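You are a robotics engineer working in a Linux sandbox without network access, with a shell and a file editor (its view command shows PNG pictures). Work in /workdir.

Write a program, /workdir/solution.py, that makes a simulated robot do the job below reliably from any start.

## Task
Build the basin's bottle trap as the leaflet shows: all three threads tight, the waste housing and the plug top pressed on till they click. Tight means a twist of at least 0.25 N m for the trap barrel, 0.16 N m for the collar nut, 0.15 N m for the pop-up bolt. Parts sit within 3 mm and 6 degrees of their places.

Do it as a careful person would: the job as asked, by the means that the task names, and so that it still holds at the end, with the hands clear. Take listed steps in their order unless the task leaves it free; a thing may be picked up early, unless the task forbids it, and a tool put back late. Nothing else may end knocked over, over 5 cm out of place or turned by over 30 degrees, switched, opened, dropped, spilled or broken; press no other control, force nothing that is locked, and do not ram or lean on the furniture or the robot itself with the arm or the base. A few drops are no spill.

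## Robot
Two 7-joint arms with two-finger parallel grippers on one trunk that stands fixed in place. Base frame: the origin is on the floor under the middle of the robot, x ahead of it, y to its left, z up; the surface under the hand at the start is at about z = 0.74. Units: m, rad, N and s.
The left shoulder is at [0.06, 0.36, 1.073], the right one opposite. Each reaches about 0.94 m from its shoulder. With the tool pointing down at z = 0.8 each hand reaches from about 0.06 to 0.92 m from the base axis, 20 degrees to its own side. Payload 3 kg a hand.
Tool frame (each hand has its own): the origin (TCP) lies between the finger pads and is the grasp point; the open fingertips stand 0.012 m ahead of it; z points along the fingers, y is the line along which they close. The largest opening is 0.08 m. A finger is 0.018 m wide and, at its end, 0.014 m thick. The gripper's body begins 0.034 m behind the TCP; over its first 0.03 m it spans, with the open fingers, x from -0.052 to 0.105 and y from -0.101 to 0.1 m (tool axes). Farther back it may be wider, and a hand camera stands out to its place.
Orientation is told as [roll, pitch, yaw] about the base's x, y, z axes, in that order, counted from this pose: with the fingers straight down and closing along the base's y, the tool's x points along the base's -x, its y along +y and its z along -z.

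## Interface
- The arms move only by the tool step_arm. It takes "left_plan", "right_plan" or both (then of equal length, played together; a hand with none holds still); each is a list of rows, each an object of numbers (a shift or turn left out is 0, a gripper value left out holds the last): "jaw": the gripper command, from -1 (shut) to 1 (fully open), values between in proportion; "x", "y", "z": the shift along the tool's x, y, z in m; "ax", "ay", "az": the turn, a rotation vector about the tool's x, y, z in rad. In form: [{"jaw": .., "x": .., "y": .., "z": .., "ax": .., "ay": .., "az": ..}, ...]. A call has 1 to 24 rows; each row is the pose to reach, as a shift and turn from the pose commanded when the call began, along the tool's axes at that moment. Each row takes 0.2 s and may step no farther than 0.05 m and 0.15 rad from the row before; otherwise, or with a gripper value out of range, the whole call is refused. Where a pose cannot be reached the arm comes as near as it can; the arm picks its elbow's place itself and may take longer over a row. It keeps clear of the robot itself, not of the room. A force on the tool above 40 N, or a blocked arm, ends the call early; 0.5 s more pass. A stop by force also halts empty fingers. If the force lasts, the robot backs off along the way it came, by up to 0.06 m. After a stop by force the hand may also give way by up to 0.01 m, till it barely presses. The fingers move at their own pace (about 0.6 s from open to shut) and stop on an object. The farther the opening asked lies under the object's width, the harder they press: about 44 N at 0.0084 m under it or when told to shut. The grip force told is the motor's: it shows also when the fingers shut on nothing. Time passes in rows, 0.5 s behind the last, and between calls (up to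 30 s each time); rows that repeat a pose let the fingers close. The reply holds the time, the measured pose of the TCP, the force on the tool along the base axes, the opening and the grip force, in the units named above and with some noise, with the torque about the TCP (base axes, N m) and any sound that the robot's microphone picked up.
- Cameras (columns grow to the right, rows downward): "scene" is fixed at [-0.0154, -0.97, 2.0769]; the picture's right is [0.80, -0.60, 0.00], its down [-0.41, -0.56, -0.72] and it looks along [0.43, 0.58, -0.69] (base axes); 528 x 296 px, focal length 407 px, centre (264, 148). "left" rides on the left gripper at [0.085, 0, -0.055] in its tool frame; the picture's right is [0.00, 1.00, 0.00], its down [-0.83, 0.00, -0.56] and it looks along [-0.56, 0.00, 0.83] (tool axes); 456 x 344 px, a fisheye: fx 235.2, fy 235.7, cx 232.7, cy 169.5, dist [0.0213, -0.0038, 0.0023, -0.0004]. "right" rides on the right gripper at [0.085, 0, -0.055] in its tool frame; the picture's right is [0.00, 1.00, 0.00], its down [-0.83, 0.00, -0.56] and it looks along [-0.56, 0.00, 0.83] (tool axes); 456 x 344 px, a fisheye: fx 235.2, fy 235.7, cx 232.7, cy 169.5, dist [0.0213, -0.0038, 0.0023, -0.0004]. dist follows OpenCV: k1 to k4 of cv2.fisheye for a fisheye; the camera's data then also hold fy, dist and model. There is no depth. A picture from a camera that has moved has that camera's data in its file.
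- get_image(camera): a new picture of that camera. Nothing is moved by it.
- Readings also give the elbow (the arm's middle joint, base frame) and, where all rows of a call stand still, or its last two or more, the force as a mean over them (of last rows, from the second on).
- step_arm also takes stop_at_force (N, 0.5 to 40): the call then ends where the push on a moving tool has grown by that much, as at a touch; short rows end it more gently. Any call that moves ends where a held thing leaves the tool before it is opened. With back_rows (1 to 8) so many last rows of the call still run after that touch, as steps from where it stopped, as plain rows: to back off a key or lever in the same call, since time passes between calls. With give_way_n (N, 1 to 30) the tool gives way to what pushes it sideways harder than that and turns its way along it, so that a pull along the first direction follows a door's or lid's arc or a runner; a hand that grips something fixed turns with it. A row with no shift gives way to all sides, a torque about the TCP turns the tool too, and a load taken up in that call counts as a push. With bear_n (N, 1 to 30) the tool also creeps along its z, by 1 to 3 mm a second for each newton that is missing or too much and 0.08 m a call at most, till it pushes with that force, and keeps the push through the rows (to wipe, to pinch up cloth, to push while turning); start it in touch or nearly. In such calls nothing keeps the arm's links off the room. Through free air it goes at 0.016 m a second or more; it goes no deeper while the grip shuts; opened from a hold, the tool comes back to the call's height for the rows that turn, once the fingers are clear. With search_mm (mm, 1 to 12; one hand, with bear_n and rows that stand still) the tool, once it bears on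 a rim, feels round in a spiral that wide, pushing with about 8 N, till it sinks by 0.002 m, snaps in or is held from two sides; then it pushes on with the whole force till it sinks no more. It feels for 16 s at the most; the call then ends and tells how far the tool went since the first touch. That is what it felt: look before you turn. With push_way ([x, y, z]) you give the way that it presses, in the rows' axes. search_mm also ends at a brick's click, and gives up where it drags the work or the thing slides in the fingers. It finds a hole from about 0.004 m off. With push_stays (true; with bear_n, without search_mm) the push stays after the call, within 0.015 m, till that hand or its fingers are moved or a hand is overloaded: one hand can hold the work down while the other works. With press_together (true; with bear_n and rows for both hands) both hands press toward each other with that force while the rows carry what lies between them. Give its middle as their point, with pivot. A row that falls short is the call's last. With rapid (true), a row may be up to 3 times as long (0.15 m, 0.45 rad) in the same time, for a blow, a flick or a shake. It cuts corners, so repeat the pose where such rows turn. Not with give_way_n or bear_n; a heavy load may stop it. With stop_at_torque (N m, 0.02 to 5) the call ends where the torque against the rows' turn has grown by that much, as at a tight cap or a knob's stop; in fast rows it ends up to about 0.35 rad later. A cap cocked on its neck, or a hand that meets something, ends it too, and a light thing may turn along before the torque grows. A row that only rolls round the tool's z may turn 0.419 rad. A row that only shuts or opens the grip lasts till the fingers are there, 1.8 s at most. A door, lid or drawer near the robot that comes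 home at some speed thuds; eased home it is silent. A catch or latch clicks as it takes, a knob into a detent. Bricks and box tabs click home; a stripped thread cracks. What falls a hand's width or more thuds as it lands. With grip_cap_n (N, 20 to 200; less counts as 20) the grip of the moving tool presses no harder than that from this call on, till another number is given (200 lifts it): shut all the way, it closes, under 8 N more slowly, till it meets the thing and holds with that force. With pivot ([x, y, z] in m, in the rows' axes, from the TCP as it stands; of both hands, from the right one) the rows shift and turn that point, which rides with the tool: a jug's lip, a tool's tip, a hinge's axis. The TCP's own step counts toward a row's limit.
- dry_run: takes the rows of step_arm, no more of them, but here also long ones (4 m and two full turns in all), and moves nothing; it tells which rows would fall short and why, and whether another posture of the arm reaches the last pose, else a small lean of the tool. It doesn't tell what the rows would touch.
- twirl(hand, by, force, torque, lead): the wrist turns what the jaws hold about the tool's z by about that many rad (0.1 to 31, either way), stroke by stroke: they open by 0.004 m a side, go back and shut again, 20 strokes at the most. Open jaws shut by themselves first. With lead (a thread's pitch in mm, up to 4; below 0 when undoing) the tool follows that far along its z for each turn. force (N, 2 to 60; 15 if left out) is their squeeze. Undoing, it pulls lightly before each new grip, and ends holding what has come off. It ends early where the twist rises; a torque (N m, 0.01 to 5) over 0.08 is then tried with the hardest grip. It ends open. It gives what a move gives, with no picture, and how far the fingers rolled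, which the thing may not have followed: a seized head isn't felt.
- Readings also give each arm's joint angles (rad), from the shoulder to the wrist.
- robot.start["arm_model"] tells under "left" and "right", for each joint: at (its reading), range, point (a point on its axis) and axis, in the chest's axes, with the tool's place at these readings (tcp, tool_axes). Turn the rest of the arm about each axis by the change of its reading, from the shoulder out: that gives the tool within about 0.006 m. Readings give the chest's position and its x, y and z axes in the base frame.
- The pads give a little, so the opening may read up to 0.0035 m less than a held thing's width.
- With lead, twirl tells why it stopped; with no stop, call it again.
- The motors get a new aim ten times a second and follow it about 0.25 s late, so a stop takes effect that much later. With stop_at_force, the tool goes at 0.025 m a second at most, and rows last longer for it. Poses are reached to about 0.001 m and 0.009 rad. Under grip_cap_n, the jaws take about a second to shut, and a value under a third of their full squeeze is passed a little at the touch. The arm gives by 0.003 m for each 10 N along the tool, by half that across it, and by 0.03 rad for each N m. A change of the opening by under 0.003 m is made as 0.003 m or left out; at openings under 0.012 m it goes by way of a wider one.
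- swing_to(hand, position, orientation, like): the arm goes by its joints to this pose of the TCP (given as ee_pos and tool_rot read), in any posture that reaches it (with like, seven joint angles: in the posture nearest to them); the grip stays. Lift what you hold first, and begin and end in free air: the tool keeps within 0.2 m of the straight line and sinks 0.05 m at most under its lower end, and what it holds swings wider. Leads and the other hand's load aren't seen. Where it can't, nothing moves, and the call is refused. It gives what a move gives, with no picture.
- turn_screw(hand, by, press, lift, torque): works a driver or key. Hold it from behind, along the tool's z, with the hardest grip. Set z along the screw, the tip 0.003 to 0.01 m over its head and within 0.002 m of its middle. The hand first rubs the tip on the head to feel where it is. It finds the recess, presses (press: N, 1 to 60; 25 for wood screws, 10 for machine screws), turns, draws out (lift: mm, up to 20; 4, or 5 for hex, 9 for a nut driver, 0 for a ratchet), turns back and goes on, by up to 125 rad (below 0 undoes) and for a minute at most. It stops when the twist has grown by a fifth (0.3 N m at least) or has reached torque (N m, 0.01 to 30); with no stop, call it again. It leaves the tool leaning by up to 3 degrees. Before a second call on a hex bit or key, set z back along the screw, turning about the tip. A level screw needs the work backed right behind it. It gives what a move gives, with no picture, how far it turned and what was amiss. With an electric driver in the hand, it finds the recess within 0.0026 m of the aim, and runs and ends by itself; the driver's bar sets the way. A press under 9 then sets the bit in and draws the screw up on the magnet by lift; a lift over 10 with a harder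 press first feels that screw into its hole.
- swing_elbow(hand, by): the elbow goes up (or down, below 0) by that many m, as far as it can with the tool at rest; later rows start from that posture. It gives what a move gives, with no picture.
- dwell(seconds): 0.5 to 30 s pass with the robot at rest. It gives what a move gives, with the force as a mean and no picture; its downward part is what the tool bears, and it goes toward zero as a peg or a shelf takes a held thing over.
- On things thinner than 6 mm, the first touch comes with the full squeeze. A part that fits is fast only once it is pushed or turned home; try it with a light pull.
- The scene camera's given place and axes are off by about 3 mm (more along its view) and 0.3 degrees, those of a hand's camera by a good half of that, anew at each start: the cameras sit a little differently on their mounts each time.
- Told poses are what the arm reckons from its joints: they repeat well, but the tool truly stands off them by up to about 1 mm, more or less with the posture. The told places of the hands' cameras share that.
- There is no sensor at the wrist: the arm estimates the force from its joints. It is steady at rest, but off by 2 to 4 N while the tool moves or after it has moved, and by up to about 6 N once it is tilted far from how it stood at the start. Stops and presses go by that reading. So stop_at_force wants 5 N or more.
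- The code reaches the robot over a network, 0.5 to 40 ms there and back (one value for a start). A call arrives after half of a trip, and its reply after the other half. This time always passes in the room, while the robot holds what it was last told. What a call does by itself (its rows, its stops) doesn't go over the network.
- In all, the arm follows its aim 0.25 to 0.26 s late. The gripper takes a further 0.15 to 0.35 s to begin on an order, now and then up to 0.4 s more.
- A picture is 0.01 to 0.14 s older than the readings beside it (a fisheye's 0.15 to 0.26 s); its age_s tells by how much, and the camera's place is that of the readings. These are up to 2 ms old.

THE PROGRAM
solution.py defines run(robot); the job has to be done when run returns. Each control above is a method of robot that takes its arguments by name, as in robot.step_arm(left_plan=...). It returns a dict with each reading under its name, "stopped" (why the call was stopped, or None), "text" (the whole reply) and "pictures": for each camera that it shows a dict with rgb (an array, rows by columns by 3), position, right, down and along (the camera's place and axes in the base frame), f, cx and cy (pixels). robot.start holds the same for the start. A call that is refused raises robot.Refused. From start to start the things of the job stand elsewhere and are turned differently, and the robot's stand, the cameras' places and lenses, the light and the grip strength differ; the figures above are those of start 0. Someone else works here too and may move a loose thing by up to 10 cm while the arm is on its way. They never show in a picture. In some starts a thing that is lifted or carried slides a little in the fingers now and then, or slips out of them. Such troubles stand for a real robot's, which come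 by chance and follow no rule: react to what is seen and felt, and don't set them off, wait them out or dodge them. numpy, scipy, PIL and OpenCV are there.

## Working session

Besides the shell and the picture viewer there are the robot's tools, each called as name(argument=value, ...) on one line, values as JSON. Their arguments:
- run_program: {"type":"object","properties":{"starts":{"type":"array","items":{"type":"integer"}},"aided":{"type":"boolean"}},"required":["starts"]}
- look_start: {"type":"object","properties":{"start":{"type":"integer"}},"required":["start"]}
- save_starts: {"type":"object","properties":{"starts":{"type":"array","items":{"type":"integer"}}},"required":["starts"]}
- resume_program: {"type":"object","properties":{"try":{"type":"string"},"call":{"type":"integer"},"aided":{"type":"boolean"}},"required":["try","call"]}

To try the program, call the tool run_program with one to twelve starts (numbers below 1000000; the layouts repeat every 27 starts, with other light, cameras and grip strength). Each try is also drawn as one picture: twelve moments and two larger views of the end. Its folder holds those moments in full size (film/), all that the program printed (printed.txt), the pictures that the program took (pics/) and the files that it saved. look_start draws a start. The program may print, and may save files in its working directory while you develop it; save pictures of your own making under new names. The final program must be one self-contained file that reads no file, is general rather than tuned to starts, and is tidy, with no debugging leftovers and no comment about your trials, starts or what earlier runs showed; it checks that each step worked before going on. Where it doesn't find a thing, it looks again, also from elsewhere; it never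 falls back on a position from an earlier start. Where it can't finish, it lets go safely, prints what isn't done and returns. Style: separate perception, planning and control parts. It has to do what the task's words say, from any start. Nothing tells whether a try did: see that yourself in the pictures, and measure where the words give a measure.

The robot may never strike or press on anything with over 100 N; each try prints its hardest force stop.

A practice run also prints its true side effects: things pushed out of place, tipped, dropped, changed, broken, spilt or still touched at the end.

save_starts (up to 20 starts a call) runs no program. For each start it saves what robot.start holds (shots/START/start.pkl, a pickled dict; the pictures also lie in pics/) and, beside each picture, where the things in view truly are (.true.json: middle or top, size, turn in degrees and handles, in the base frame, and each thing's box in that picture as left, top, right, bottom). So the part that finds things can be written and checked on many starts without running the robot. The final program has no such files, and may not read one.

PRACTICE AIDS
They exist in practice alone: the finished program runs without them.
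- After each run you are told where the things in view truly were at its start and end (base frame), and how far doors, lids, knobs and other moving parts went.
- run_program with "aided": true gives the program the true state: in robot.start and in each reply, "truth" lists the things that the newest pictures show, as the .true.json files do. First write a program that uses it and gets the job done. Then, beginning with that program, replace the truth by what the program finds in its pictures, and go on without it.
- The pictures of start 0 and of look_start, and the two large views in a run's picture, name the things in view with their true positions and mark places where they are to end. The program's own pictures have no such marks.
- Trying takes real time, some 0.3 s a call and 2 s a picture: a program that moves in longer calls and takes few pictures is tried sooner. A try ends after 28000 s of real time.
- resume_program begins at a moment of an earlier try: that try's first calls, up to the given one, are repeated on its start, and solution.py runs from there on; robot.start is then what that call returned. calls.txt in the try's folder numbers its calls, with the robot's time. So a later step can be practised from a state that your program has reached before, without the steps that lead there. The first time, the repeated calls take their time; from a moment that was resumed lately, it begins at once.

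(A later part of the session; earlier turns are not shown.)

```bash
cd /workdir && cat src/50_control.py
```

```text
# ======================================================================
# Control
# ======================================================================

ROWS, ROW_SHIFT, ROW_TURN, ROW_ROLL = 24, 0.04, 0.13, 0.4
TOUCH, FIRM_SQUEEZE, RING_SQUEEZE = 7.0, 200, 20
PARKED = {"left": Pose([0.52, 0.45, 1.0], DOWN), "right": Pose([0.52, -0.45, 1.0], DOWN)}


class Setback(Exception):
    """A move or a check went wrong; the step starts anew from what is then seen."""


def row_of(pose):
    """A shift and a turn as six numbers."""
    return np.r_[pose.t, turn_of(pose.R)]


def plan_of(rows):
    return [dict(zip(("x", "y", "z", "ax", "ay", "az"), map(float, row))) for row in rows]


def paced(path, step):
    """Poses one row apart along a path, gathering speed at its start and losing it toward its end."""
    gaps = np.array([a.gap(b) for a, b in pairwise(path)])
    marks = np.r_[0, np.cumsum((gaps / (step, ROW_TURN)).max(axis=1) + 1e-9)]
    speeds = np.zeros(0)
    while speeds.sum() < marks[-1]:
        k = np.arange(len(speeds) + 1)
        speeds = np.minimum(np.minimum(0.4 * (k + 1), 0.15 * (k[::-1] + 1) ** 1.4 + 0.0015 / step), 1)
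    places = np.interp(np.cumsum(speeds) / speeds.sum() * marks[-1], marks, np.arange(len(path)))
    firsts = np.minimum(places.astype(int), len(path) - 2)
    return [path[i].toward(path[i + 1], place - i) for i, place in zip(firsts, places)]


class Rig:
    """The robot's controls and readings, in terms of poses."""

    def __init__(self, robot):
        self.robot, self.readings, self.clicks = robot, dict(robot.start), 0
        self.mounts = {hand: Pose() for hand in HANDS}

    def call(self, control, **arguments):
        try:
            reply = getattr(self.robot, control)(**arguments)
        except self.robot.Refused as refusal:
            raise Setback(f"{control} was refused: {refusal}") from refusal
        self.readings.update(reply)
        self.clicks += "heard" in reply["text"] and any(word in reply["text"] for word in ("snap", "click"))
        return reply

    def pose(self, hand):
        R = Rotation.from_euler("xyz", self.readings[f"{hand}_tool_rot"]).as_matrix() @ DOWN
        return Pose(self.readings[f"{hand}_ee_pos"], R)

    def width(self, hand):
        return self.readings[f"{hand}_width"]

    def force(self, hand):
        return np.array(self.readings[f"{hand}_contact_force"])

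    def moment(self, hand, point):
        """The moment on a hand about the vertical through a point."""
        lever = self.pose(hand).t - point
        return self.readings[f"{hand}_wrist_torque"][2] + np.cross(lever, self.force(hand))[2]

    def look(self, hand):
        time.sleep(0.3)
        picture = self.call("get_image", camera=hand)["pictures"][hand]
        return View(picture, hand, self.pose(hand), self.width(hand), self.mounts)

    def step(self, hand, rows, stop_at_force=None):
        """Plays rows from the pose last commanded. Returns whether the touch that was asked for ended them."""
        guard = {"stop_at_force": stop_at_force} if stop_at_force else {}
        stopped = self.call("step_arm", **{f"{hand}_plan": plan_of(rows)}, **guard)["stopped"]
        if stopped and not (stop_at_force and "as was asked" in stopped):
            raise Setback(stopped)
        return bool(stopped)

    def follow(self, hand, poses, stop_at_force=None):
        """Takes the tool through poses one row apart. Returns whether a touch ended the way."""
        while poses:
            back = self.pose(hand).inverse()
            rows = np.array([row_of(back @ pose) for pose in poses[:ROWS]])
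            leaps = np.linalg.norm(np.diff(rows[:, 3:], axis=0), axis=1) > 0.148
            count = leaps.argmax() + 1 if leaps.any() else len(rows)
            if self.step(hand, rows[:count], stop_at_force):
                return True
            distance, angle = self.pose(hand).gap(poses[count - 1])
            if distance > 0.007 or angle > 0.05:
                raise Setback(f"the {hand} arm fell short of its aim")
            poses = poses[count:]
        return False

    def move(self, hand, goal, step=ROW_SHIFT / 2, stop_at_force=None):
        return self.follow(hand, paced([self.pose(hand), goal], step), stop_at_force)

    def trim(self, hand, goal):
        """Corrects what a move has left over."""
        for _ in range(3):
            distance, angle = self.pose(hand).gap(goal)
            if distance < 0.0004 and angle < 0.006:
                return
            self.move(hand, goal)

    def feel(self, hand, goal, step=0.004, force=TOUCH):
        """Moves slowly toward the goal till something stops the hand twice. Returns how far short it stands."""
        short = np.inf
        for _ in range(5):
            touched = self.move(hand, goal, step, force)
            before, short = short, self.pose(hand).gap(goal)[0]
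            if not touched or short > before - 0.001:
                break
        return short

    def reaches(self, hand, poses):
        """Whether the arm can follow these poses from where it stands."""
        back = self.pose(hand).inverse()
        picks = np.unique(np.linspace(0, len(poses) - 1, ROWS).round().astype(int))
        reply = self.call("dry_run", **{f"{hand}_plan": plan_of([row_of(back @ poses[i]) for i in picks])})
        return "fall short" not in reply["text"]

    def push(self, hand, depth):
        """Lowers the hand's aim, whatever holds the hand back."""
        down = -self.pose(hand).R[2]
        self.step(hand, [np.r_[down * depth * share, 0, 0, 0] for share in (0.5, 1, 1)])

    def swivel(self, hand, angle, sink=0.0):
        """Turns the hand's aim clockwise about the vertical through its pads, and lowers it on the way."""
        down = -self.pose(hand).R[2]
        axis, stride = (Z, ROW_ROLL) if down[2] > 0.9995 else (down, ROW_TURN)
        calls = int(abs(angle) / stride / (ROWS - 3)) + 1
        count = int(abs(angle) / stride / calls + 0.7) + 1
        shares = np.cumsum([0.5] + [1] * (count - 1) + [0.5]) / count / calls
        rows = [np.r_[axis * sink * s + PAD_CENTRE * (Z - turn(axis * angle * s) @ Z), axis * angle * s] for s in shares]
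        for _ in range(calls):
            self.step(hand, rows)

    def set_jaws(self, hand, opening, squeeze=None):
        cap = {"grip_cap_n": squeeze} if squeeze else {}
        self.call("step_arm", **{f"{hand}_plan": [{"jaw": float(np.clip(opening / 0.04 - 1, -1, 1))}]}, **cap)

    def grip(self, hand, width, squeeze=FIRM_SQUEEZE):
        """Shuts the fingers and checks that they hold something of this width."""
        for _ in range(2):
            self.set_jaws(hand, 0.0, squeeze)
            if self.width(hand) < width + 0.002:
                break
        if not self.holds(hand, width):
            raise Setback(f"the {hand} hand has shut to {self.width(hand):.4f} m, not to {width:.4f} m")

    def holds(self, hand, width):
        return max(width - 0.0045, 0.0018) < self.width(hand) < width + 0.003

    def swing(self, hand, goal, joints):
        angles = Rotation.from_matrix(goal.R @ DOWN).as_euler("xyz")
        self.call("swing_to", hand=hand, position=goal.t.tolist(), orientation=angles.tolist(), like=joints.tolist())


# What a hand has taken: the part, how the hand holds it now, and how it rested before.
Load = namedtuple("Load", "name grasp rested")
# Places round the aim at which a part is tried when it lands on a rim.
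TRIALS = [np.zeros(3)] + [radius * heading(k * np.pi / 3 + twist)
                          for radius, twist in ((0.0013, 0), (0.0026, np.pi / 6)) for k in (0, 3, 1, 4, 2, 5)]


class Hands:
    """Moves of the hands among the things: travelling, taking, putting, pressing and turning."""

    def __init__(self, rig, planner, world):
        self.rig, self.planner, self.world = rig, planner, world
        self.loads, self.at_work = dict.fromkeys(HANDS), dict.fromkeys(HANDS, True)

    def travel(self, hand, goal, opening=None, near=(), alone=True):
        """Takes a hand through the air to a pose; unless told otherwise, the other hand first leaves the board."""
        rig, load = self.rig, self.loads[hand]
        if alone and self.at_work[other(hand)]:
            self.park(other(hand))
        if opening is not None and abs(rig.width(hand) - opening) > 0.002:
            rig.set_jaws(hand, opening)
        if not self._take_route(hand, goal, near):
            if goal is PARKED[hand] or not self.at_work[hand]:
                raise Setback(f"the {hand} hand has no free way")
            self.park(hand)
            self.travel(hand, goal, opening, near, alone)
        self.at_work[hand] = True
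        if load and not rig.holds(hand, load.grasp.width):
            raise Setback(f"the {load.name} is no longer held")

    def _take_route(self, hand, goal, near):
        rig, load, world, skin = self.rig, self.loads[hand], self.world, None
        if load:
            world, skin = world.changed(**{load.name: None}), load.grasp.tool.local(SHAPES[load.name].skin[::3])
        beside = (rig.pose(other(hand)), rig.width(other(hand)))
        routes = self.planner.routes(world, hand, rig.pose(hand), goal, rig.width(hand), skin, near, beside)
        for legs in islice(routes, 10):
            starts = [rig.pose(hand)] + [leg[-1] for leg in legs]
            poses = [pose for start, leg in zip(starts, legs) for pose in paced([start, *leg], ROW_SHIFT)]
            if rig.reaches(hand, poses):
                rig.follow(hand, poses)
                return True
        return False

    def park(self, hand):
        """Takes a hand off the board and brings its arm back to an easy posture."""
        rig, goal = self.rig, PARKED[hand]
        if not self._take_route(hand, goal, ()):
            pose = rig.pose(hand)
            inward = 0.06 * unit((self.planner.arms[hand].shoulder - pose.t) * (1, 1, 0))
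            ways = [pose.shifted(shift).at_height(max(pose.t[2], z))
                    for z in (1.08, 1.03) for shift in (2 * inward, inward, 0 * Z)]
            if not any(self._take_route(hand, way, ()) for way in ways):
                raise Setback(f"the {hand} hand has no free way off the board")
        easy = self.planner.arms[hand].solve([goal])[2][0]
        if np.abs(rig.readings[f"{hand}_joint angles"] - easy).max() > 0.25:
            rig.swing(hand, goal, easy)
        self.at_work[hand] = False

    def close_in(self, hand, tool, grasp, squeeze):
        """Brings the open fingers from a hover round a part, and shuts them."""
        rig = self.rig
        rig.move(hand, tool.backed(0.035), 0.01)
        rig.trim(hand, tool.backed(0.035))
        if rig.feel(hand, tool) > 0.0025:
            raise Setback("something is in the fingers' way")
        rig.trim(hand, tool)
        rig.grip(hand, grasp.width, squeeze)

    def take(self, hand, name, grasp):
        """Grips a part from a hover over it and lifts it a little."""
        rested = self.world.things[name]
        tool = rested @ grasp.tool
        self.close_in(hand, tool, grasp, RING_SQUEEZE if name in RINGS else FIRM_SQUEEZE)
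        self.loads[hand] = Load(name, grasp, rested)
        self.rig.move(hand, tool.shifted(0.03 * Z), 0.01)

    def let_go(self, hand, opening, back=HOVER):
        """Opens the fingers and draws them back along themselves."""
        self.rig.set_jaws(hand, opening)
        self.loads[hand] = None
        self.rig.move(hand, self.rig.pose(hand).backed(back), 0.012)

    def lower(self, hand, tool, entry, slack):
        """Lowers what a hand holds to where the tool has this pose; entry is how far above that it may meet a rim.

        Where it stops more than the slack too high, it is raised and tried a little aside.
        """
        rig = self.rig
        for offset in TRIALS:
            above = tool.shifted(offset + (entry + 0.003) * Z)
            if rig.pose(hand).t[2] < above.t[2] - 0.001:
                rig.move(hand, rig.pose(hand).at_height(above.t[2]), 0.01)
            if rig.feel(hand, above) > 0.003:
                break
            rig.trim(hand, above)
            rig.feel(hand, tool.shifted(offset - 0.004 * Z), 0.003)
            if rig.pose(hand).t[2] < tool.t[2] + slack:
                return
        raise Setback("the part does not go down to its place")

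    def press(self, hand, tool, force, till_click=False):
        """Presses with the fingertips on what lies at the tool's pose. Returns whether it clicked."""
        rig, clicks, pushed = self.rig, self.rig.clicks, 0.0
        rig.move(hand, tool.shifted(0.008 * Z), 0.01)
        rig.trim(hand, tool.shifted(0.008 * Z))
        unloaded = rig.force(hand)[2]
        rig.feel(hand, tool.shifted(-0.012 * Z), 0.003)
        try:
            while rig.force(hand)[2] - unloaded < force and pushed < 0.04 and not (till_click and rig.clicks > clicks):
                rig.push(hand, 0.0025)
                pushed += 0.0025
        finally:
            rig.push(hand, -pushed - 0.002)
            rig.move(hand, tool.shifted(HOVER * Z), 0.012)
        return rig.clicks > clicks

    def stroke_start(self, name, sweep):
        return Pose(self.world.things[name].t) @ sweep.first

    def come_round(self, name, sweep):
        """Brings the open fingers from a hover down round a part, ready for a stroke."""
        tool = self.stroke_start(name, sweep)
        self.rig.trim(sweep.hand, tool.shifted(HOVER * Z))
        if self.rig.feel(sweep.hand, tool) > 0.003:
            raise Setback("something is in the fingers' way")
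        self.rig.trim(sweep.hand, tool)

    def swing_back(self, name, sweep, angle):
        """Opens the fingers after a stroke and turns them back to its start."""
        self.rig.set_jaws(sweep.hand, HOLDS[name][0] + 0.012)
        self.rig.swivel(sweep.hand, -angle, -0.001)
        self.rig.trim(sweep.hand, self.stroke_start(name, sweep))

    def wind(self, name, sweep, angle):
        """Turns a threaded part clockwise, stroke by stroke, and leans on it so that the thread bites."""
        rig, hand, thread, lean = self.rig, sweep.hand, THREADS[name], 0.006
        strokes = int(np.ceil(angle / sweep.angle))
        for stroke in range(strokes):
            if stroke:
                self.swing_back(name, sweep, angle / strokes)
            lead = np.clip(self.world.proud(name), 0, thread.pitch * angle / strokes / (2 * np.pi))
            rig.grip(hand, HOLDS[name][0], thread.squeeze + 6)
            rig.push(hand, lean)
            height = rig.pose(hand).t[2]
            rig.swivel(hand, angle / strokes, lead)
            sunk = np.clip(height - rig.pose(hand).t[2] + 0.0003, 0, lead)
            rig.push(hand, sunk - lead - lean)
            self.world.things[name] = self.world.things[name].shifted(-sunk * Z)

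    def twist(self, name, sweep, unloaded):
        """Twists a part against the other hand, which tells the twist. Returns the highest that was reached.

        The squeeze is so light that the fingers slip before the thread is overloaded.
        """
        rig, hand, thread, highest = self.rig, sweep.hand, THREADS[name], 0.0
        steps, axis = max(int(min(sweep.angle, 1.5) / 0.1), 1), self.world.things[name].t
        for stroke in range(8):
            if stroke:
                self.swing_back(name, sweep, 0.1 * steps)
            rig.grip(hand, HOLDS[name][0], thread.squeeze + 4 * stroke * (highest > 0.6 * thread.twist))
            for _ in range(steps):
                rig.swivel(hand, 0.1)
                twist = unloaded - rig.moment(other(hand), axis)
                if twist > 1.65 * thread.twist and highest > 1.2 * thread.twist:
                    return twist
                highest = max(highest, twist)
            if stroke and highest > 1.4 * thread.twist:
                break
        return highest
```

```bash
cd /workdir && cat src/60_job.py
```

```text
# ======================================================================
# The job
# ======================================================================

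# Where each hand stands to look over the table, and the region in which the board is sought.
LOOKOUTS = {"right": ((0.704, -0.06), (0.754, -0.22), (0.704, -0.38)),
            "left": ((0.704, 0.42), (0.754, 0.26), (0.704, 0.10))}
LOOKOUT_Z, LOOKOUT_PITCH = 0.941, 0.316
BOARD_REGION = (np.array([0.6, -0.25]), np.array([0.93, 0.25]))
LIKELY = 0.46


class Scout:
    """Takes the hand cameras to where they see the things, and keeps the world up to date."""

    def __init__(self, hands):
        self.hands, self.rig, self.planner, self.world = hands, hands.rig, hands.planner, hands.world
        self.inspected = set()

    def look_over_table(self, shift=0 * Z):
        views = []
        for hand, places in LOOKOUTS.items():
            for x, y in places:
                tool = Pose([x, y, LOOKOUT_Z], pointing(np.pi, LOOKOUT_PITCH)).shifted(shift)
                for rise in (0.0, 0.05, 0.1):
                    if np.isfinite(self.planner.costs(self.world, hand, [[tool.shifted(rise * Z)]], 0.08)[0]):
                        self.hands.travel(hand, tool.shifted(rise * Z), 0.08)
                        views.append(self.rig.look(hand))
                        break
        return views

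    def look_from_all_sides(self):
        """Views of the board's middle with each hand turned four ways."""
        views = []
        for hand, side in zip(HANDS, (1, -1)):
            for yaw in (1.5, 0.2, -1.1, -2.4):
                place = self.world.board(np.array([0, 0.17 * side, 0.137]))
                self.hands.travel(hand, Pose([min(place[0] - 0.03, 0.72), *place[1:]], pointing(np.pi + side * yaw)))
                views.append(self.rig.look(hand))
        return views

    def table_bounds(self):
        return self.world.board.t[:2] - BOARD_HALF - 0.1, self.world.board.t[:2] + BOARD_HALF + 0.1

    def survey(self):
        """Finds the board, corrects the cameras' mounts and finds all the parts."""
        world = self.world
        for shift in (0 * Z, 0.04 * Z - 0.06 * X):
            views = self.look_over_table(shift)
            board = find_board(views, *BOARD_REGION)
            if board:
                break
        else:
            raise Setback("the board with the holder is not to be seen")
        world.set_board(board)
        for name, place in zip(("base", "seal", "gasket"), ((0, 0), *RAILS)):
            self.seek(name, views, board.t[:2] + place - 0.03, board.t[:2] + place + 0.03)
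        calibrate(views + self.look_from_all_sides(), world)
        for name in RESTS:
            if name not in world.things:
                self.seek(name, views, *self.table_bounds())

    def seek(self, name, views, low, high, least=DOUBTFUL):
        """Searches the views for a part within the bounds. Returns whether it was found."""
        score, pose = search(name, views, self.world, low, high, enough=LIKELY)
        if score > least:
            self.world.things[name] = squared(name, pose)
            self.inspected.discard(name)
        return score > least

    def look_at(self, point, distance, count=2, worth=lambda tool: 0.0, **angles):
        """Views of a point from so many different sides."""
        options, views = self.planner.viewpoints(self.world, point, distance, **angles), []

        def effort(option):
            cost, hand, tool = option
            sight = unit(point - (tool @ CAMERA).t)
            sameness = sum(max(0.8 - between(sight, unit(point - view.camera.t)), 0) for view in views)
            way, angle = self.rig.pose(hand).gap(tool)
            return cost + way + 0.15 * angle + 0.6 * (not self.hands.at_work[hand]) + 6 * sameness - worth(tool)

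        for _ in range(count + 3):
            if not options or len(views) == count:
                break
            _, hand, tool = best = min(options, key=effort)
            options = [option for option in options if option[1] != hand or option[2].gap(tool)[1] > 0.3]
            try:
                self.hands.travel(hand, tool, 0.08)
                views.append(self.rig.look(hand))
            except Setback as setback:
                print(f"No view from there: {setback}")
        return views

    def find(self, name, last_place=None):
        """Finds a part that is not where it was thought to be: first round that place, then all over the table."""
        world = self.world
        if last_place is None and name in world.things:
            last_place = world.middle(name)
        world.things.pop(name, None)
        if last_place is not None:
            views = self.look_at(np.r_[last_place[:2], BOARD_Z + 0.03], 0.25, pitches=(0, 18, 34))
            if self.seek(name, views, last_place[:2] - 0.13, last_place[:2] + 0.13, LIKELY):
                return
        for shift in (0 * Z, 0.04 * Z - 0.06 * X):
            if self.seek(name, self.look_over_table(shift), *self.table_bounds()):
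                return
        raise Setback(f"the {name} is not to be seen")

    def inspect(self, name):
        """Looks closely at a part that does not plainly stand on the board."""
        world, pose = self.world, self.world.things[name]
        margin = (BOARD_HALF - np.abs(world.board.local(pose.t)[:2])).min()
        if name in self.inspected or (pose.tilt < 0.1 and margin > 0.01):
            return
        middle = world.middle(name)
        views = self.look_at(middle, 0.16)
        score, pose = refit(name, pose, views, world) if views else (0.0, pose)
        if score < SURE and views:
            found = search(name, views, world, middle[:2] - 0.025, middle[:2] + 0.025)
            score, pose = max((score, pose), found, key=lambda choice: choice[0])
        if score < DOUBTFUL:
            raise Setback(f"the {name} is not where it was")
        world.things[name] = squared(name, pose)
        if name == "bolt":
            self.find_bolt_thread()
        self.inspected.add(name)

    def find_bolt_thread(self):
        """Tells the bolt's two ends apart by the ripple of its thread."""
        world, ripples = self.world, np.zeros((0, 2))
        for distance in (0.075, 0.085, 0.1):
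            pose, middle = world.things["bolt"], world.middle("bolt")
            views = self.look_at(middle, distance, 1, lambda tool: -8 * abs(unit((tool @ CAMERA).t - middle) @ pose.axis),
                                 pitches=(0, -10, 10), bearings=(0.0, 0.2, 0.4))
            for view in views:
                score, near = settle("bolt", pose, [view], world.others("bolt"), known=True)
                if score < 0.25:
                    raise Setback("the bolt is not where it was")
                ends = (near, end_for_end("bolt", squared("bolt", near)))
                ripples = np.r_[ripples, [[thread_ripple(end, view) for end in ends]]]
            foot, head = np.nan_to_num(ripples, nan=0.0).max(axis=0, initial=0.0)
            if max(foot, head) > 2.5 * min(foot, head) > 0:
                break
        if head > foot:
            world.things["bolt"] = squared("bolt", end_for_end("bolt", world.things["bolt"]))

    def confirm(self, name, views):
        """Checks that a loose part still rests as it was seen, and takes over its finer pose."""
        before, middle = self.world.things[name], self.world.middle(name)
        score, pose = refit(name, before, views, self.world)
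        if score < DOUBTFUL:
            raise Setback(f"the {name} is not where it was")
        self.world.things[name] = pose
        if np.linalg.norm(self.world.middle(name) - middle) > 0.008 or before.gap(pose)[1] > 0.25:
            raise Setback(f"the {name} rests otherwise than was thought")

    def track(self, name, views):
        """Takes over the pose of a part on the trap from the views. Returns whether they show it there."""
        score, pose = fit_on_trap(name, views, self.world)
        if score > DOUBTFUL:
            self.world.things[name] = pose
        return score > DOUBTFUL

    def sees_on_trap(self, name, views=()):
        """Whether a part sits on the trap, by these views or else by new ones."""
        if views and self.track(name, views) and self.world.is_put_on(name):
            return True
        top = self.world.place_for(name, STEPS[name].rest + SHAPES[name].height).t
        views = [*views, *self.look_at(top, 0.14)]
        return bool(views) and self.track(name, views) and self.world.is_put_on(name)


class Job:
    """The leaflet's steps, each with its checks and its ways out of trouble."""

    def __init__(self, robot):
        self.rig, self.planner, self.world = Rig(robot), Planner(robot.start), World()
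        self.hands = Hands(self.rig, self.planner, self.world)
        self.scout = Scout(self.hands)
        self.barred, self.moving, self.done = [], None, []

    def build(self):
        self.attempt(self.scout.survey, "finding the parts")
        for name in STEPS:
            if name == "sieve":
                self.clear_ahead()
            self.attempt(lambda: self.install(name), f"fitting the {name}")
            self.done.append(name)

    def attempt(self, action, what, tries=8):
        """Does something till it works, setting things right after each setback."""
        self.barred = []
        for k in range(tries):
            try:
                if k:
                    self.recover()
                return action()
            except Setback as setback:
                print(f"While {what}: {setback}")
        raise Setback(f"gave up {what}")

    def free_hands(self):
        """Sets down what the hands carry and draws them back from what they touch."""
        rig, hands = self.rig, self.hands
        for hand in sorted(HANDS, key=lambda hand: -rig.pose(hand).axis[2]):
            load = hands.loads[hand]
            if load and rig.holds(hand, load.grasp.width):
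                self.raise_load(hand)
                self.set_down(hand)
            elif hands.at_work[hand]:
                width = load.grasp.opening if load else rig.width(hand)
                gripping = rig.readings[f"{hand}_finger_force"] > 8 and width > 0.002
                near = min(self.planner.hand_room(self.world, [rig.pose(hand)], width)[:2]) < 0.01
                if load or gripping or near:
                    hands.let_go(hand, min(width + 0.009 * gripping, 0.08), 0.04)

    def recover(self):
        """Frees the hands and finds the part that was being moved."""
        dropped = [self.rig.pose(hand).t for hand, load in self.hands.loads.items()
                   if load and not self.rig.holds(hand, load.grasp.width)]
        self.free_hands()
        name = self.moving
        if name is None:
            return
        at_trap = self.world.is_at_trap(Pose(dropped[0])) if dropped else (
            name in self.world.things and self.world.is_at_trap(self.world.things[name]))
        if at_trap:
            self.world.things[name] = self.world.place_for(name, STEPS[name].rest)
            self.scout.sees_on_trap(name)
        if not at_trap or self.scout_lost(name):
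            self.scout.find(name, dropped[0] if dropped else None)
        self.moving = None

    def scout_lost(self, name):
        top = self.world.middle(name)
        return not self.scout.track(name, self.scout.look_at(top, 0.14))

    def clear_ahead(self):
        """Moves away the parts that the growing trap would put out of the hands' reach."""
        world = self.world
        for name in world.loose():
            if list(STEPS).index(name) > list(STEPS).index("barrel") and world.aside(name) < 0.14:
                in_outlet_sweep = world.top(name) > BOARD_Z + 0.06 and world.aside(name) < 0.1
                if in_outlet_sweep or self.planner.will_be_blocked(world, name):
                    try:
                        self.attempt(lambda: self.move_aside(name), f"moving the {name} aside", 4)
                    except Setback as setback:
                        print(f"Left for later: {setback}")
                        self.recover()

    def install(self, name):
        world = self.world
        if name not in world.built:
            if name not in world.things:
                self.scout.find(name)
            if not world.is_put_on(name):
                self.bring(name)
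            world.built.append(name)
        if name in THREADS:
            self.run_down(name)
            self.tighten(name)
        elif name in CLICKS:
            self.click_home(name)
        elif name in RINGS:
            self.seat_ring(name)

    # Carrying

    def with_room(self, plan, point, spare=()):
        """The plan for the world as it is; if there is none, a loose part near the point is first moved aside."""
        world, result = self.world, plan(self.world)
        neighbours = [name for name in world.loose() if name not in spare]
        for name in sorted(neighbours, key=lambda name: np.linalg.norm(world.middle(name) - point))[:3]:
            if result is None and plan(world.changed(**{name: None})) is not None:
                self.move_aside(name, spare)
                result = plan(world)
        if result is None:
            raise Setback("no hand has room there")
        return result

    def bring(self, name):
        """Takes a part to the trap, by way of a free spot if no grasp serves both where it is and there."""
        for _ in range(3):
            self.moving = name
            self.scout.inspect(name)
            carry = self.planner.to_trap(self.world, name, self.barred)
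            if carry and carry.cost < 7:
                self.fetch(name, carry)
                return self.put_on(carry.hand, name, carry.targets)
            self.move_aside(name)
        raise Setback(f"no hand can take the {name} to the trap")

    def move_aside(self, name, spare=()):
        self.moving = name
        self.scout.inspect(name)
        carry = self.with_room(lambda world: self.planner.to_free_spot(world, name, self.barred),
                               self.world.middle(name), (name, *spare))
        self.fetch(name, carry)
        self.set_down(carry.hand, carry.targets)

    def fetch(self, name, carry):
        """Hovers over a part, checks where it is and takes it."""
        hand, grasp, views = carry.hand, carry.grasp, []
        self.moving, tool = name, self.world.things[name] @ grasp.tool
        self.barred.append((hand, tool))
        hovers = [tool.backed(HOVER + 0.05), tool.backed(HOVER).shifted(0.05 * Z)]
        costs = self.planner.costs(self.world, hand, [[hover] for hover in hovers], grasp.opening)
        for hover in ([hovers[costs.argmin()]] if np.isfinite(costs.min()) else []) + [tool.backed(HOVER)]:
            self.hands.travel(hand, hover, grasp.opening, [name])
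            views.append(self.rig.look(hand))
            self.scout.confirm(name, views)
        self.hands.take(hand, name, grasp)
        self.barred.pop()

    def check_load(self, hand, views):
        """Takes over how the hand holds its load from the views."""
        load = self.hands.loads[hand]
        score, held = fit_held(load.name, load.grasp.tool.inverse(), views)
        if score > 0.25:
            self.hands.loads[hand] = load._replace(grasp=load.grasp._replace(tool=held.inverse()))

    def best_target(self, hand, targets):
        name, grasp, _ = self.hands.loads[hand]
        costs = self.planner.put_costs(self.world, hand, name, grasp, targets) if targets else np.array([np.inf])
        if not np.isfinite(costs.min()):
            raise Setback(f"the {name} cannot be put there as it is held")
        return targets[np.argmin(costs + [0.15 * self.rig.pose(hand).gap(t @ grasp.tool)[1] for t in targets])]

    def raise_load(self, hand):
        """Lifts a load clear of the trap if it is there."""
        name, grasp, _ = self.hands.loads[hand]
        tool = self.rig.pose(hand)
        part = tool @ grasp.tool.inverse()
        if self.world.is_at_trap(part):
            clear = max(self.world.top(built) for built in ("holder", *self.world.built)) + OVER_TRAP
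            self.rig.move(hand, tool.shifted(max(clear - part.t[2], 0) * Z), 0.01)

    def set_down(self, hand, targets=None):
        """Puts a hand's load on a free spot of the board."""
        rig, hands, world = self.rig, self.hands, self.world
        name, _, rested = hands.loads[hand]
        self.check_load(hand, [rig.look(hand)])
        if targets is None:
            targets = self.planner.resting_targets(world, name, nearest_rest(name, rested))
        target = self.best_target(hand, targets)
        hands.travel(hand, (target @ hands.loads[hand].grasp.tool).shifted(0.03 * Z))
        self.check_load(hand, [rig.look(hand)])
        grasp = hands.loads[hand].grasp
        rig.feel(hand, (target @ grasp.tool).shifted(-0.006 * Z), 0.003)
        world.things[name] = squared(name, rig.pose(hand) @ grasp.tool.inverse())
        hands.let_go(hand, release_opening(grasp))
        score, pose = refit(name, world.things[name], [rig.look(hand)], world)
        if score < DOUBTFUL:
            raise Setback(f"the {name} did not stay where it was put")
        world.things[name], self.moving = squared(name, pose), None

    def put_on(self, hand, name, targets):
        """Holds a part over the trap, looks at both from two sides, lowers it and lets go."""
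        rig, hands, world, step = self.rig, self.hands, self.world, STEPS[name]
        self.check_load(hand, [rig.look(hand)])
        target = self.best_target(hand, targets)
        over = target.at_height(max(world.top(built) for built in ("holder", *world.built)) + OVER_TRAP)
        grasp = hands.loads[hand].grasp
        sides = [pose @ grasp.tool for pose in spun(over, (0.8, -0.8, 0.45, -0.45))]
        costs = self.planner.costs(world.changed(**{name: None}), hand, [[side] for side in sides], grasp.width)
        costs += [0.2 * rig.pose(hand).gap(side)[1] + (k > 1) for k, side in enumerate(sides)]
        views = []
        for hover in ([sides[costs.argmin()]] if costs.min() < 3 else []) + [over @ grasp.tool]:
            hands.travel(hand, hover, near=world.built)
            views.append(rig.look(hand))
        self.check_load(hand, views[-1:])
        grasp = hands.loads[hand].grasp
        world.things.pop(name)
        self.sight_taker(name, views, grasp)
        height = stop_height(name, grasp.tool.inverse())
        target = Pose(world.place_for(name, height).t, target.R)
        slack = np.inf if name in RINGS else 0.002 if name == "barrel" else 0.003
        hands.lower(hand, target @ grasp.tool, max(step.entry - height, 0.002), slack)
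        world.things[name] = target
        hands.let_go(hand, release_opening(grasp))
        if not self.scout.sees_on_trap(name, [rig.look(hand)]):
            raise Setback(f"the {name} does not sit right on the trap")
        self.moving = None

    def sight_taker(self, name, views, grasp):
        """Takes over the pose of the part that is to take this one; the held part hides some of it."""
        world, taker = self.world, STEPS[name].taker
        others = world.others(taker) + [(name, view.tool @ grasp.tool.inverse()) for view in views]
        score, pose = settle(taker, world.things[taker], views, others, ON_TRAP, known=True)
        if score < 0.25:
            raise Setback(f"the {taker} is not to be seen in its place")
        world.things[taker] = pose

    # Pressing

    def press_on(self, name, force, tried):
        """Presses on a part with the fingertips, across the ways that were tried. Returns whether it clicked."""
        options = self.planner.press_poses(self.world, name, tried)
        if not options:
            raise Setback(f"no hand can press on the {name}")
        _, hand, tool = min(options, key=lambda o: o[0] + self.rig.pose(o[1]).gap(o[2]) @ np.array([2.0, 0.2]))
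        tried.append(tool)
        self.hands.travel(hand, tool.shifted(HOVER * Z), PRESS_OPENINGS[name], self.world.built)
        before = self.world.things[name].t
        self.scout.track(name, [self.rig.look(hand)])
        clicked = self.hands.press(hand, tool.shifted(self.world.things[name].t - before), force, name in CLICKS)
        if not self.scout.sees_on_trap(name, [self.rig.look(hand)]):
            self.lose(name)
        return clicked

    def lose(self, name):
        """Gives a part that has left its place back to the loose ones."""
        self.world.built.remove(name)
        self.moving = name
        raise Setback(f"the {name} does not sit right on the trap")

    def seat_ring(self, name):
        tried = []
        while self.world.proud(name) > 0.0018 or self.world.things[name].tilt > 0.07:
            if len(tried) == 3:
                raise Setback(f"the {name} does not go down to its seat")
            self.press_on(name, 8 + 5 * len(tried), tried)

    def click_home(self, name):
        tried = []
        if not any(self.press_on(name, force, tried) for force in (34, 37)):
            raise Setback(f"the {name} does not click")

    # Screwing

    def hover_for(self, name, sweep):
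        """Brings a hand over a part on the trap, ready to turn it, and looks where the part is."""
        hover = self.hands.stroke_start(name, sweep).shifted(HOVER * Z)
        self.hands.travel(sweep.hand, hover, HOLDS[name][0] + 0.012, self.world.built)
        if not self.scout.sees_on_trap(name, [self.rig.look(sweep.hand)]):
            self.lose(name)
        self.hands.travel(sweep.hand, self.hands.stroke_start(name, sweep).shifted(HOVER * Z), HOLDS[name][0] + 0.012)
        for angle in np.arange(sweep.angle, 0.3, -0.4):
            tool = self.rig.pose(sweep.hand).shifted(-HOVER * Z)
            axis = self.world.things[name].t
            if self.rig.reaches(sweep.hand, [tool.turned(-a * Z, axis) for a in np.linspace(0, angle + 0.15, 16)]):
                return sweep._replace(angle=angle)
        raise Setback(f"the {sweep.hand} hand cannot turn the {name}")

    def turn_part(self, name, angle):
        """Turns a threaded part clockwise, then looks how high it stands and where the outlet points."""
        rig, world = self.rig, self.world
        sweeps = [sweep for sweep in (self.planner.sweep(world, hand, name) for hand in HANDS) if sweep]
        if not sweeps:
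            raise Setback(f"no hand can turn the {name}")
        sweep = self.hover_for(name, min(sweeps, key=lambda s: s.cost + 0.5 * (not self.hands.at_work[s.hand])))
        self.hands.come_round(name, sweep)
        self.hands.wind(name, sweep, angle)
        rig.set_jaws(sweep.hand, HOLDS[name][0] + 0.012)
        rig.move(sweep.hand, rig.pose(sweep.hand).shifted(HOVER * Z), 0.012)
        views = [rig.look(sweep.hand)]
        views += self.scout.look_at(world.things["barrel"].t + 0.09 * Z, 0.18, pitches=(0, 18))
        self.scout.track("barrel", views)
        if not self.scout.sees_on_trap(name, views):
            self.lose(name)

    def run_down(self, name):
        """Turns a part down its thread till it stands on its seat."""
        for _ in range(3):
            if self.world.proud(name) < 0.0017:
                return
            self.turn_part(name, 2 * np.pi * (self.world.proud(name) / THREADS[name].pitch + 0.3))
        raise Setback(f"the {name} does not go down its thread")

    def tighten(self, name):
        """Turns the outlet to where it suits, holds the trap with one hand and twists the part with the other."""
        world, planner, thread = self.world, self.planner, THREADS[name]
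        for _ in range(3):
            angle = self.with_room(lambda world: planner.outlet_turn(world, name), world.board.t)
            if angle == 0:
                break
            self.turn_part(name, angle)
        counter = self.with_room(lambda world: planner.counter(world, name), world.board.t)
        sweep = self.hover_for(name, counter.sweep)
        self.hands.come_round(name, sweep)
        try:
            self.lift_trap(name, sweep.hand, counter)
            twist = self.hands.twist(name, sweep, self.hold_trap(name, counter))
        finally:
            self.release_trap(name, sweep.hand, counter)
        if twist < 1.2 * thread.twist:
            raise Setback(f"the {name} took a twist of only {twist:.2f} N m")
        print(f"The {name} is tight with a twist of {twist:.2f} N m")
        if not self.scout.sees_on_trap(name, [self.rig.look(sweep.hand)]):
            self.lose(name)

    def shift_trap(self, shift):
        self.world.things.update(self.world.with_trap(lambda pose: pose.shifted(shift)).things)

    def lift_trap(self, name, hand, counter):
        """Brings the other hand near; for a hold on the base, the trap is then lifted out of the holder."""
        side = upright(self.world.things[THREADS[name].counter]) @ counter.grasp.tool
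        self.hands.travel(counter.hand, side.backed(SIDE_HOVER).shifted(counter.lift * Z), counter.grasp.opening,
                          self.world.built, alone=False)
        if counter.lift:
            self.rig.grip(hand, HOLDS[name][0])
            self.shift_trap(counter.lift * Z)
            self.rig.move(hand, self.rig.pose(hand).shifted(counter.lift * Z), 0.012)

    def hold_trap(self, name, counter):
        """Grips the trap from the side. Returns the moment that this hand reads while nothing twists."""
        world, held = self.world, THREADS[name].counter
        score, pose = settle(held, world.things[held], [self.rig.look(counter.hand)], world.others(held), ON_TRAP, True)
        tool = upright(pose if score > DOUBTFUL else world.things[held]) @ counter.grasp.tool
        self.hands.close_in(counter.hand, tool, counter.grasp, FIRM_SQUEEZE)
        self.rig.call("dwell", seconds=0.5)
        return self.rig.moment(counter.hand, world.things[name].t)

    def release_trap(self, name, hand, counter):
        """Takes the side hand away, sets the trap back into the holder if it was lifted, and lets go of it."""
        rig, hands, world = self.rig, self.hands, self.world
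        if rig.pose(counter.hand).axis[2] > -0.5:
            hands.let_go(counter.hand, counter.grasp.opening, SIDE_HOVER)
        lift = world.things["base"].t[2] - BOARD_Z
        if lift > 0.02:
            self.shift_trap(-lift * Z)
            if rig.holds(hand, HOLDS[name][0]):
                rig.grip(hand, HOLDS[name][0])
                hands.lower(hand, rig.pose(hand).shifted(-lift * Z), STEPS["base"].entry, 0.005)
        rig.set_jaws(hand, HOLDS[name][0] + 0.012)
        rig.move(hand, rig.pose(hand).shifted(HOVER * Z), 0.012)

    def finish(self):
        """Frees the hands, takes them off the board and tells what is left undone."""
        for action in (self.free_hands, *(lambda hand=hand: self.hands.park(hand) for hand in HANDS)):
            try:
                action()
            except Setback as setback:
                print(f"While clearing the hands: {setback}")
        left = [name for name in STEPS if name not in self.done]
        print(f"Not done: {', '.join(left)}" if left else "The trap is built")


def run(robot):
    job = Job(robot)
    try:
        job.build()
    except Setback as setback:
        print(f"Stopping: {setback}")
    job.finish()
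```

```bash
cd /workdir && sed -n 268,305p src/40_planning.py; cat dv.py; cat runs/032_start7/log.txt | cut -c1-220 | head -80
```

```text
            alive = np.flatnonzero(np.isfinite(cost))
            if len(alive):
                tight, wide, easel = self.hand_room(world, [ways[i][k] for i in alive], opening, near, other_hand)
                here = 3 * np.maximum(1 - wide / 0.014, 0) ** 2 + 80 * easel
                here[(tight < 0) | (wide < 0) | (easel > 0.075)] = np.inf
                cost[alive] = np.maximum(cost[alive], here)
        for k in {0, len(ways[0]) - 1} if ways else ():
            alive = np.flatnonzero(np.isfinite(cost))
            if len(alive):
                cost[alive] += self.arm_costs(world, hand, [ways[i][k] for i in alive]) / 2
        return cost

    def pick_costs(self, world, hand, name, grasps):
        """The cost of going in to each grasp and of lifting the part with it."""
        pose, cost = world.things[name], np.full(len(grasps), np.inf)
        tools = [pose @ grasp.tool for grasp in grasps]
        for opening in {grasp.opening for grasp in grasps}:
            chosen = [i for i, g in enumerate(grasps) if g.opening == opening and tools[i].axis[2] < -0.55]
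            ways = [[tools[i], tools[i].shifted(0.03 * Z), tools[i].backed(0.02), tools[i].backed(HOVER)] for i in chosen]
            near = [name, *world.built] if name in world.built else [name]
            cost[chosen] = self.costs(world.changed(**{name: None}), hand, ways, opening, near)
            own = [i for i in chosen if np.isfinite(cost[i])]
            if own:
                alone = world.changed(**dict.fromkeys(set(world.things) - {name}))
                cost[own] += np.where(self.hand_room(alone, [tools[i] for i in own], opening, near)[0] < 0, np.inf, 0)
        return cost + [grasp.cost + 0.6 * between(tool.axis, -Z) for grasp, tool in zip(grasps, tools)]

    def put_costs(self, world, hand, name, grasp, targets):
        """The cost of coming down to each of the part's target poses, letting go and drawing back."""
        tools = [target @ grasp.tool for target in targets]
        rise = max(STEPS[name].entry + BOARD_Z - targets[0].t[2], 0) if world.is_at_trap(targets[0]) else 0
        ways = [[tool, tool.backed(0.025), tool.backed(HOVER), tool.shifted((rise + 0.04) * Z)] for tool in tools]
        return self.costs(world.changed(**{name: None}), hand, ways, release_opening(grasp), world.built)

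    def carry(self, world, name, grasps, targets, barred=()):
        """The cheapest way for one hand to take a part to one of the targets; None if there is none."""
        best = None
        for hand in HANDS if targets else ():
import glob,pickle,numpy as np,cv2
def build(upto='99'):
    return ''.join(open(f).read() for f in sorted(glob.glob('/workdir/src/*.py')) if f.split('/')[-1][:2]<=upto)
exec(compile(build(),'built','exec'))
TN={'hair sieve':'sieve','base seal':'seal','dip tube':'tube','tube washer':'washer','waste gasket':'gasket','strainer flange':'flange','trap barrel':'barrel','collar nut':'nut','waste housing':'housing','pop-up bolt':'bolt','plug top':'plug','trap base':'base','grey draining board':'holder'}
def rpy2R(r): return Rotation.from_euler('xyz',r).as_matrix()@np.diag([-1.,1,-1])
def tpose(t):
    n=TN[t['name']]; s=SHAPES[n]; c=np.array(t['centre']); y=np.radians(t['yaw'])
    if n=='holder': return Pose([c[0],c[1],BOARD_Z])
    if t['tilt']>60:
        a=heading(y-np.pi/2)*(-1 if n=='bolt' else 1); ti=np.radians(t['tilt']); a=a*np.sin(ti)+Z*np.cos(ti); R=axes_from(a,heading(y))
    else: R=axes_from(Z,heading(y))
    off=s.middle+(0.0175*X if n=='barrel' else 0)
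    P=Pose(c-R@off,R)
    if t['tilt']==0 and abs(P.t[2]-BOARD_Z)<0.0012: P.t[2]=BOARD_Z
    return P
def loadrun(run):
    S=pickle.load(open(glob.glob(f'/workdir/runs/{run}*/saved.pkl')[0],'rb')); mounts={h:Pose() for h in HANDS}; out=[]
    for s in S:
        h=s['cam']
        if h=='scene': continue
        r=s['read']; v=View(s['pic'],h,Pose(r[h+'_ee_pos'],rpy2R(r[h+'_tool_rot'])),r[h+'_width'],mounts)
        v.name=s['name']; v.rgb=s['pic']['rgb']; v.raw={TN[t['name']]:t for t in (s['truth'] or []) if t['name'] in TN}; v.truth={k:tpose(t) for k,t in v.raw.items()}; out.append(v)
    return out
def draw(v,things,sc=3,crop=None,mask=False,label=''):
    im=np.ascontiguousarray(v.rgb).copy()
    if mask: im[v.open_to<1]=(im[v.open_to<1]*0.7+np.array([60,0,60])).astype(np.uint8)
    im=cv2.resize(im,None,fx=sc,fy=sc,interpolation=cv2.INTER_CUBIC)
    for n,p in things.items():
        c=Contour(v,n,p,things.items())
        for q,w in zip(c.pixels,c.weights):
            cv2.circle(im,tuple(np.rint(((q+0.5)*sc-0.5)*16).astype(int)),16,(255,0,0) if w>0.4 else (255,0,255),-1,cv2.LINE_AA,4)
    if crop is not None:
        c,r=crop; u=((v.project(c)+0.5)*sc).astype(int); r=int(r*sc); im=np.pad(im,((r,r),(r,r),(0,0)))
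        u=np.clip(u,0,np.array(im.shape[1::-1])-2*r); im=im[u[1]:u[1]+2*r,u[0]:u[0]+2*r]
    im=np.ascontiguousarray(im[::-1,::-1]); cv2.putText(im,label,(4,16),0,0.55,(255,255,0),2); return im
def sheet(ims,cols,out='/workdir/tmp/a.png'):
    H=max(i.shape[0] for i in ims);W=max(i.shape[1] for i in ims)
    ims=[np.pad(i,((0,H-i.shape[0]),(0,W-i.shape[1]),(0,0))) for i in ims]
    while len(ims)%cols: ims.append(np.zeros_like(ims[0]))
    cv2.imwrite(out,np.vstack([np.hstack(ims[i:i+cols]) for i in range(0,len(ims),cols)])[:,:,::-1])
   0      0 survey
   0      0  travel right <704.0 -60.0 941.0 t161.9 x180> 0.08
   0      0   park left
   5      5  travel right <754.0 -220.0 941.0 t161.9 x180> 0.08
   8      7  travel right <704.0 -380.0 941.0 t161.9 x180> 0.08
  11      9  travel left <704.0 420.0 941.0 t161.9 x180> 0.08
  11      9   park right
  16     14  travel left <754.0 260.0 941.0 t161.9 x180> 0.08
  19     16  travel left <704.0 100.0 941.0 t161.9 x180> 0.08
  22     18  search holder (v0 v1 v2 v3 v4 v5) . [0.6, -0.25] [0.93, 0.25] (0) -> (0.4985 <738.7 18.0 748.4 t2.3 x0>) mid[0.7384, 0.0176, 0.7594]  
  22     18  search base (v0 v1 v2 v3 v4 v5) . [0.7087, -0.012] [0.7687, 0.048] -> (0 None)  
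  22     18  search seal (v0 v1 v2 v3 v4 v5) . [0.6407, 0.123] [0.7007, 0.183] -> (0.6584 <669.9 154.5 760.2 t0.8 x0>) mid[0.6699, 0.1545, 0.7626] TRUTH [0.672, 0.155, 0.759] t0 y-90.0 
  22     18  search gasket (v0 v1 v2 v3 v4 v5) . [0.6407, -0.237] [0.7007, -0.177] -> (0.6195 <668.8 -208.2 757.6 t1.8 x0>) mid[0.6687, -0.2081, 0.7606] TRUTH [0.672, -0.205, 0.76] t0 y-90.0 
  22     18  travel left <709.1 188.0 885.0 t180.0 x-94>
  25     26  travel left <709.1 188.0 885.0 t180.0 x-169>
  28     29  travel left <709.1 188.0 885.0 t180.0 x117>
  31     32  travel left <709.1 188.0 885.0 t180.0 x42>
  34     36  travel right <708.3 -152.0 885.0 t180.0 x94>
  34     36   park left
  39     44  travel right <708.3 -152.0 885.0 t180.0 x169>
  42     48  travel right <708.3 -152.0 885.0 t180.0 x-117>
  45     51  travel right <708.3 -152.0 885.0 t180.0 x-42>
  48     55  search base (v0 v1 v2 v3 v4 v5) . [0.5132, -0.4511] [0.9682, 0.4889] -> (0.5115 <642.8 377.9 776.0 t84.8 x-121>) mid[0.6301, 0.353, 0.7785] TRUTH [0.74, 0.02, 0.776] t0 y-90.0 cpu7
  48     55  search sieve (v0 v1 v2 v3 v4 v5) . [0.5132, -0.4511] [0.9682, 0.4889] -> (0.6087 <636.7 -0.5 748.3 t0.2 x-0>) mid[0.6368, -0.0005, 0.7773] TRUTH [0.637, 0.0, 0.777] t0 y-66.0 
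  48     55  search washer (v0 v1 v2 v3 v4 v5) . [0.5132, -0.4511] [0.9682, 0.4889] -> (0.7598 <742.8 359.4 748.2 t3.3 x-0>) mid[0.7429, 0.3596, 0.7516] TRUTH [0.743, 0.36, 0.751] t0 y114.0 
  48     55  search bolt (v0 v1 v2 v3 v4 v5) . [0.5132, -0.4511] [0.9682, 0.4889] -> (0.5793 <733.8 -314.7 760.3 t92.3 x-14>) mid[0.7041, -0.3182, 0.7591] TRUTH [0.706, -0.317, 0.759] t90 y85.0 
  48     55  search barrel (v0 v1 v2 v3 v4 v5) . [0.5132, -0.4511] [0.9682, 0.4889] -> (0.6532 <550.5 424.4 763.2 t70.2 x-89>) mid[0.5169, 0.4068, 0.776] TRUTH [0.62, 0.368, 0.77] t93 y153.0 cpu74
  48     55  search housing (v0 v1 v2 v3 v4 v5) . [0.5132, -0.4511] [0.9682, 0.4889] -> (0.6497 <774.3 -67.8 748.5 t0.4 x0>) mid[0.7745, -0.0678, 0.7695] TRUTH [0.775, -0.067, 0.769] t0 y81.0 cpu3
  48     55  search nut (v0 v1 v2 v3 v4 v5) . [0.5132, -0.4511] [0.9682, 0.4889] -> (0.7392 <638.5 -113.6 748.1 t0.7 x0>) mid[0.6387, -0.1136, 0.7586] TRUTH [0.639, -0.113, 0.758] t0 y26.0 cpu3
  48     55  search flange (v0 v1 v2 v3 v4 v5) . [0.5132, -0.4511] [0.9682, 0.4889] -> (0.6596 <787.7 -173.2 747.8 t0.7 x-0>) mid[0.7878, -0.1731, 0.7573] TRUTH [0.789, -0.172, 0.757] t0 y176.0 cpu3
  48     55  search tube (v0 v1 v2 v3 v4 v5) . [0.5132, -0.4511] [0.9682, 0.4889] -> (0.7369 <774.1 128.4 747.4 t0.1 x0>) mid[0.7742, 0.1284, 0.7964] TRUTH [0.774, 0.129, 0.797] t0 y-51.0 cpu2
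  48     55  search plug (v0 v1 v2 v3 v4 v5) . [0.5132, -0.4511] [0.9682, 0.4889] -> (0.6661 <808.3 -327.4 749.1 t1.6 x-0>) mid[0.8083, -0.3271, 0.7596] TRUTH [0.81, -0.326, 0.758] t0 y-170.0 
  48     55 ===== base real147 cpu99
  48     55 inspect base
  48     55  look_at [0.6301, 0.353, 0.7785] 0.16
  48     55   travel left <625.6 353.0 856.2 t180.0 x180> 0.08
  48     55    park right
  50     90     swing right <520.0 -450.0 1000.0 t180.0 x180> [-0.0411, -0.1425, -0.1502, 2.4298, -0.0282, 0.8528, -0.1717]
  54     94   travel left <630.1 357.5 856.2 t180.0 x90> 0.08
  57     98  refit base <642.8 377.9 776.0 t84.8 x63> (v14 v15) . -> (0.4857 <644.6 378.4 771.7 t85.2 x63>) mid[0.6313, 0.3539, 0.7741] TRUTH [0.74, 0.02, 0.776] t0 y-90.0 
  57     98  search base (v14 v15) . [0.6051, 0.328] [0.6551, 0.378] -> (0.4622 <646.3 382.0 772.0 t92.4 x57>) mid[0.6345, 0.3566, 0.7708] TRUTH [0.74, 0.02, 0.776] t0 y-90.0 
  57     98 to_trap . base () -> Carry(4.9 left G<2.3 -0.6 42.5 t128.0 x165>w0.056)  
  57     98 travel left <620.9 312.1 868.1 t144.1 x-129> 0.068 (base)
  61    107 refit base <644.6 378.4 771.7 t85.2 x61> (v16) . -> (0.382 <646.1 383.7 770.4 t83.5 x61>) mid[0.6329, 0.3593, 0.7735] TRUTH [0.74, 0.02, 0.776] t0 y-90.0 
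  61    107 travel left <620.9 312.1 818.1 t144.1 x-129> 0.068 (base)
  64    109 refit base <646.1 383.7 770.4 t83.5 x61> (v16 v17) . -> (0.3798 <645.7 383.3 770.5 t82.8 x61>) mid[0.6327, 0.3587, 0.774] TRUTH [0.74, 0.02, 0.776] t0 y-90.0 
  64    109 take left base G<2.3 -0.6 42.5 t128.0 x165>w0.056
  67    114  feel left <626.6 346.0 778.0 t146.3 x-129> -> 0.001539 at<626.6 345.5 779.5 t146.1 x-128> F[-1.9, -1.1, 4.2] 
  71    118  grip left 0.056 200 -> None w0.0568 f28.9 
  72    120 put_on left base [24]
  73    120  fit_held base <-32.0 -0.0 28.0 t128.0 x156> (v18) -> (0.4717 <-38.1 -3.9 31.5 t125.0 x155>) d[-0.0061, -0.0039, 0.0034] a0.081 mid[0.6376, 0.3648, 0.7979] TRUTH [0.74, 0.02, 0.776] t0 y-90.0 
  73    120  travel left <739.1 15.3 841.4 t125.0 x61>
  77    129  travel left <737.7 16.3 841.4 t125.0 x35>
  80    131  fit_held base <-38.1 -3.9 31.5 t125.0 x155> (v20) -> (0.4447 <-37.4 -4.2 30.8 t125.3 x156>) d[0.0007, -0.0003, -0.0006] a0.007 mid[0.7406, 0.0173, 0.8243] TRUTH [0.74, 0.02, 0.776] t0 y-93.0 
  80    131  sight_taker base (v19 v20) G<3.7 0.3 48.5 t125.3 x170>w0.056 -> None <741.9 17.9 747.9 t0.0 x0> 
  80    131  lower left <739.5 15.2 796.5 t125.3 x35> 0.022 0.003
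  82    134   feel left <739.5 15.2 821.5 t125.3 x35> -> 0.02347 at<737.5 15.6 844.9 t125.3 x35> F[-0.9, 0.2, 1.4] 
  82    134 PRINT While fitting the base: the part does not go down to its place
  82    134 recover
  83    135  set_down left
  84    135   fit_held base <-37.4 -4.2 30.8 t125.3 x156> (v21) -> (0.4663 <-37.2 -4.1 30.6 t125.5 x156>) d[0.0002, 0.0001, -0.0002] a0.002 mid[0.7395, 0.0195, 0.8247] TRUTH [0.741, 0.02, 0.776] t0 y-93.0 
  84    135 Traceback (most recent call last):
  File "solution.py", line 2381, in run
    else: job.build()
          ~~~~~~~~~^^
  File "solution.py", line 1933, in build
    self.attempt(lambda: self.install(name), f"fitting the {name}")
    ~~~~~~~~~~~~^^^^^^^^^^^^^^^^^^^^^^^^^^^^^^^^^^^^^^^^^^^^^^^^^^^
  File "solution.py", line 1942, in attempt
    self.recover()
    ~~~~~~~~~~~~^^
  File "solution.py", line 2323, in g
    try: r=f(*a,**k)
           ~^^^^^^^^
  File "solution.py", line 1967, in recover
    self.free_hands()
    ~~~~~~~~~~~~~~~^^
  File "solution.py", line 1955, in free_hands
    self.set_down(hand)
    ~~~~~~~~~~~~~^^^^^^
```

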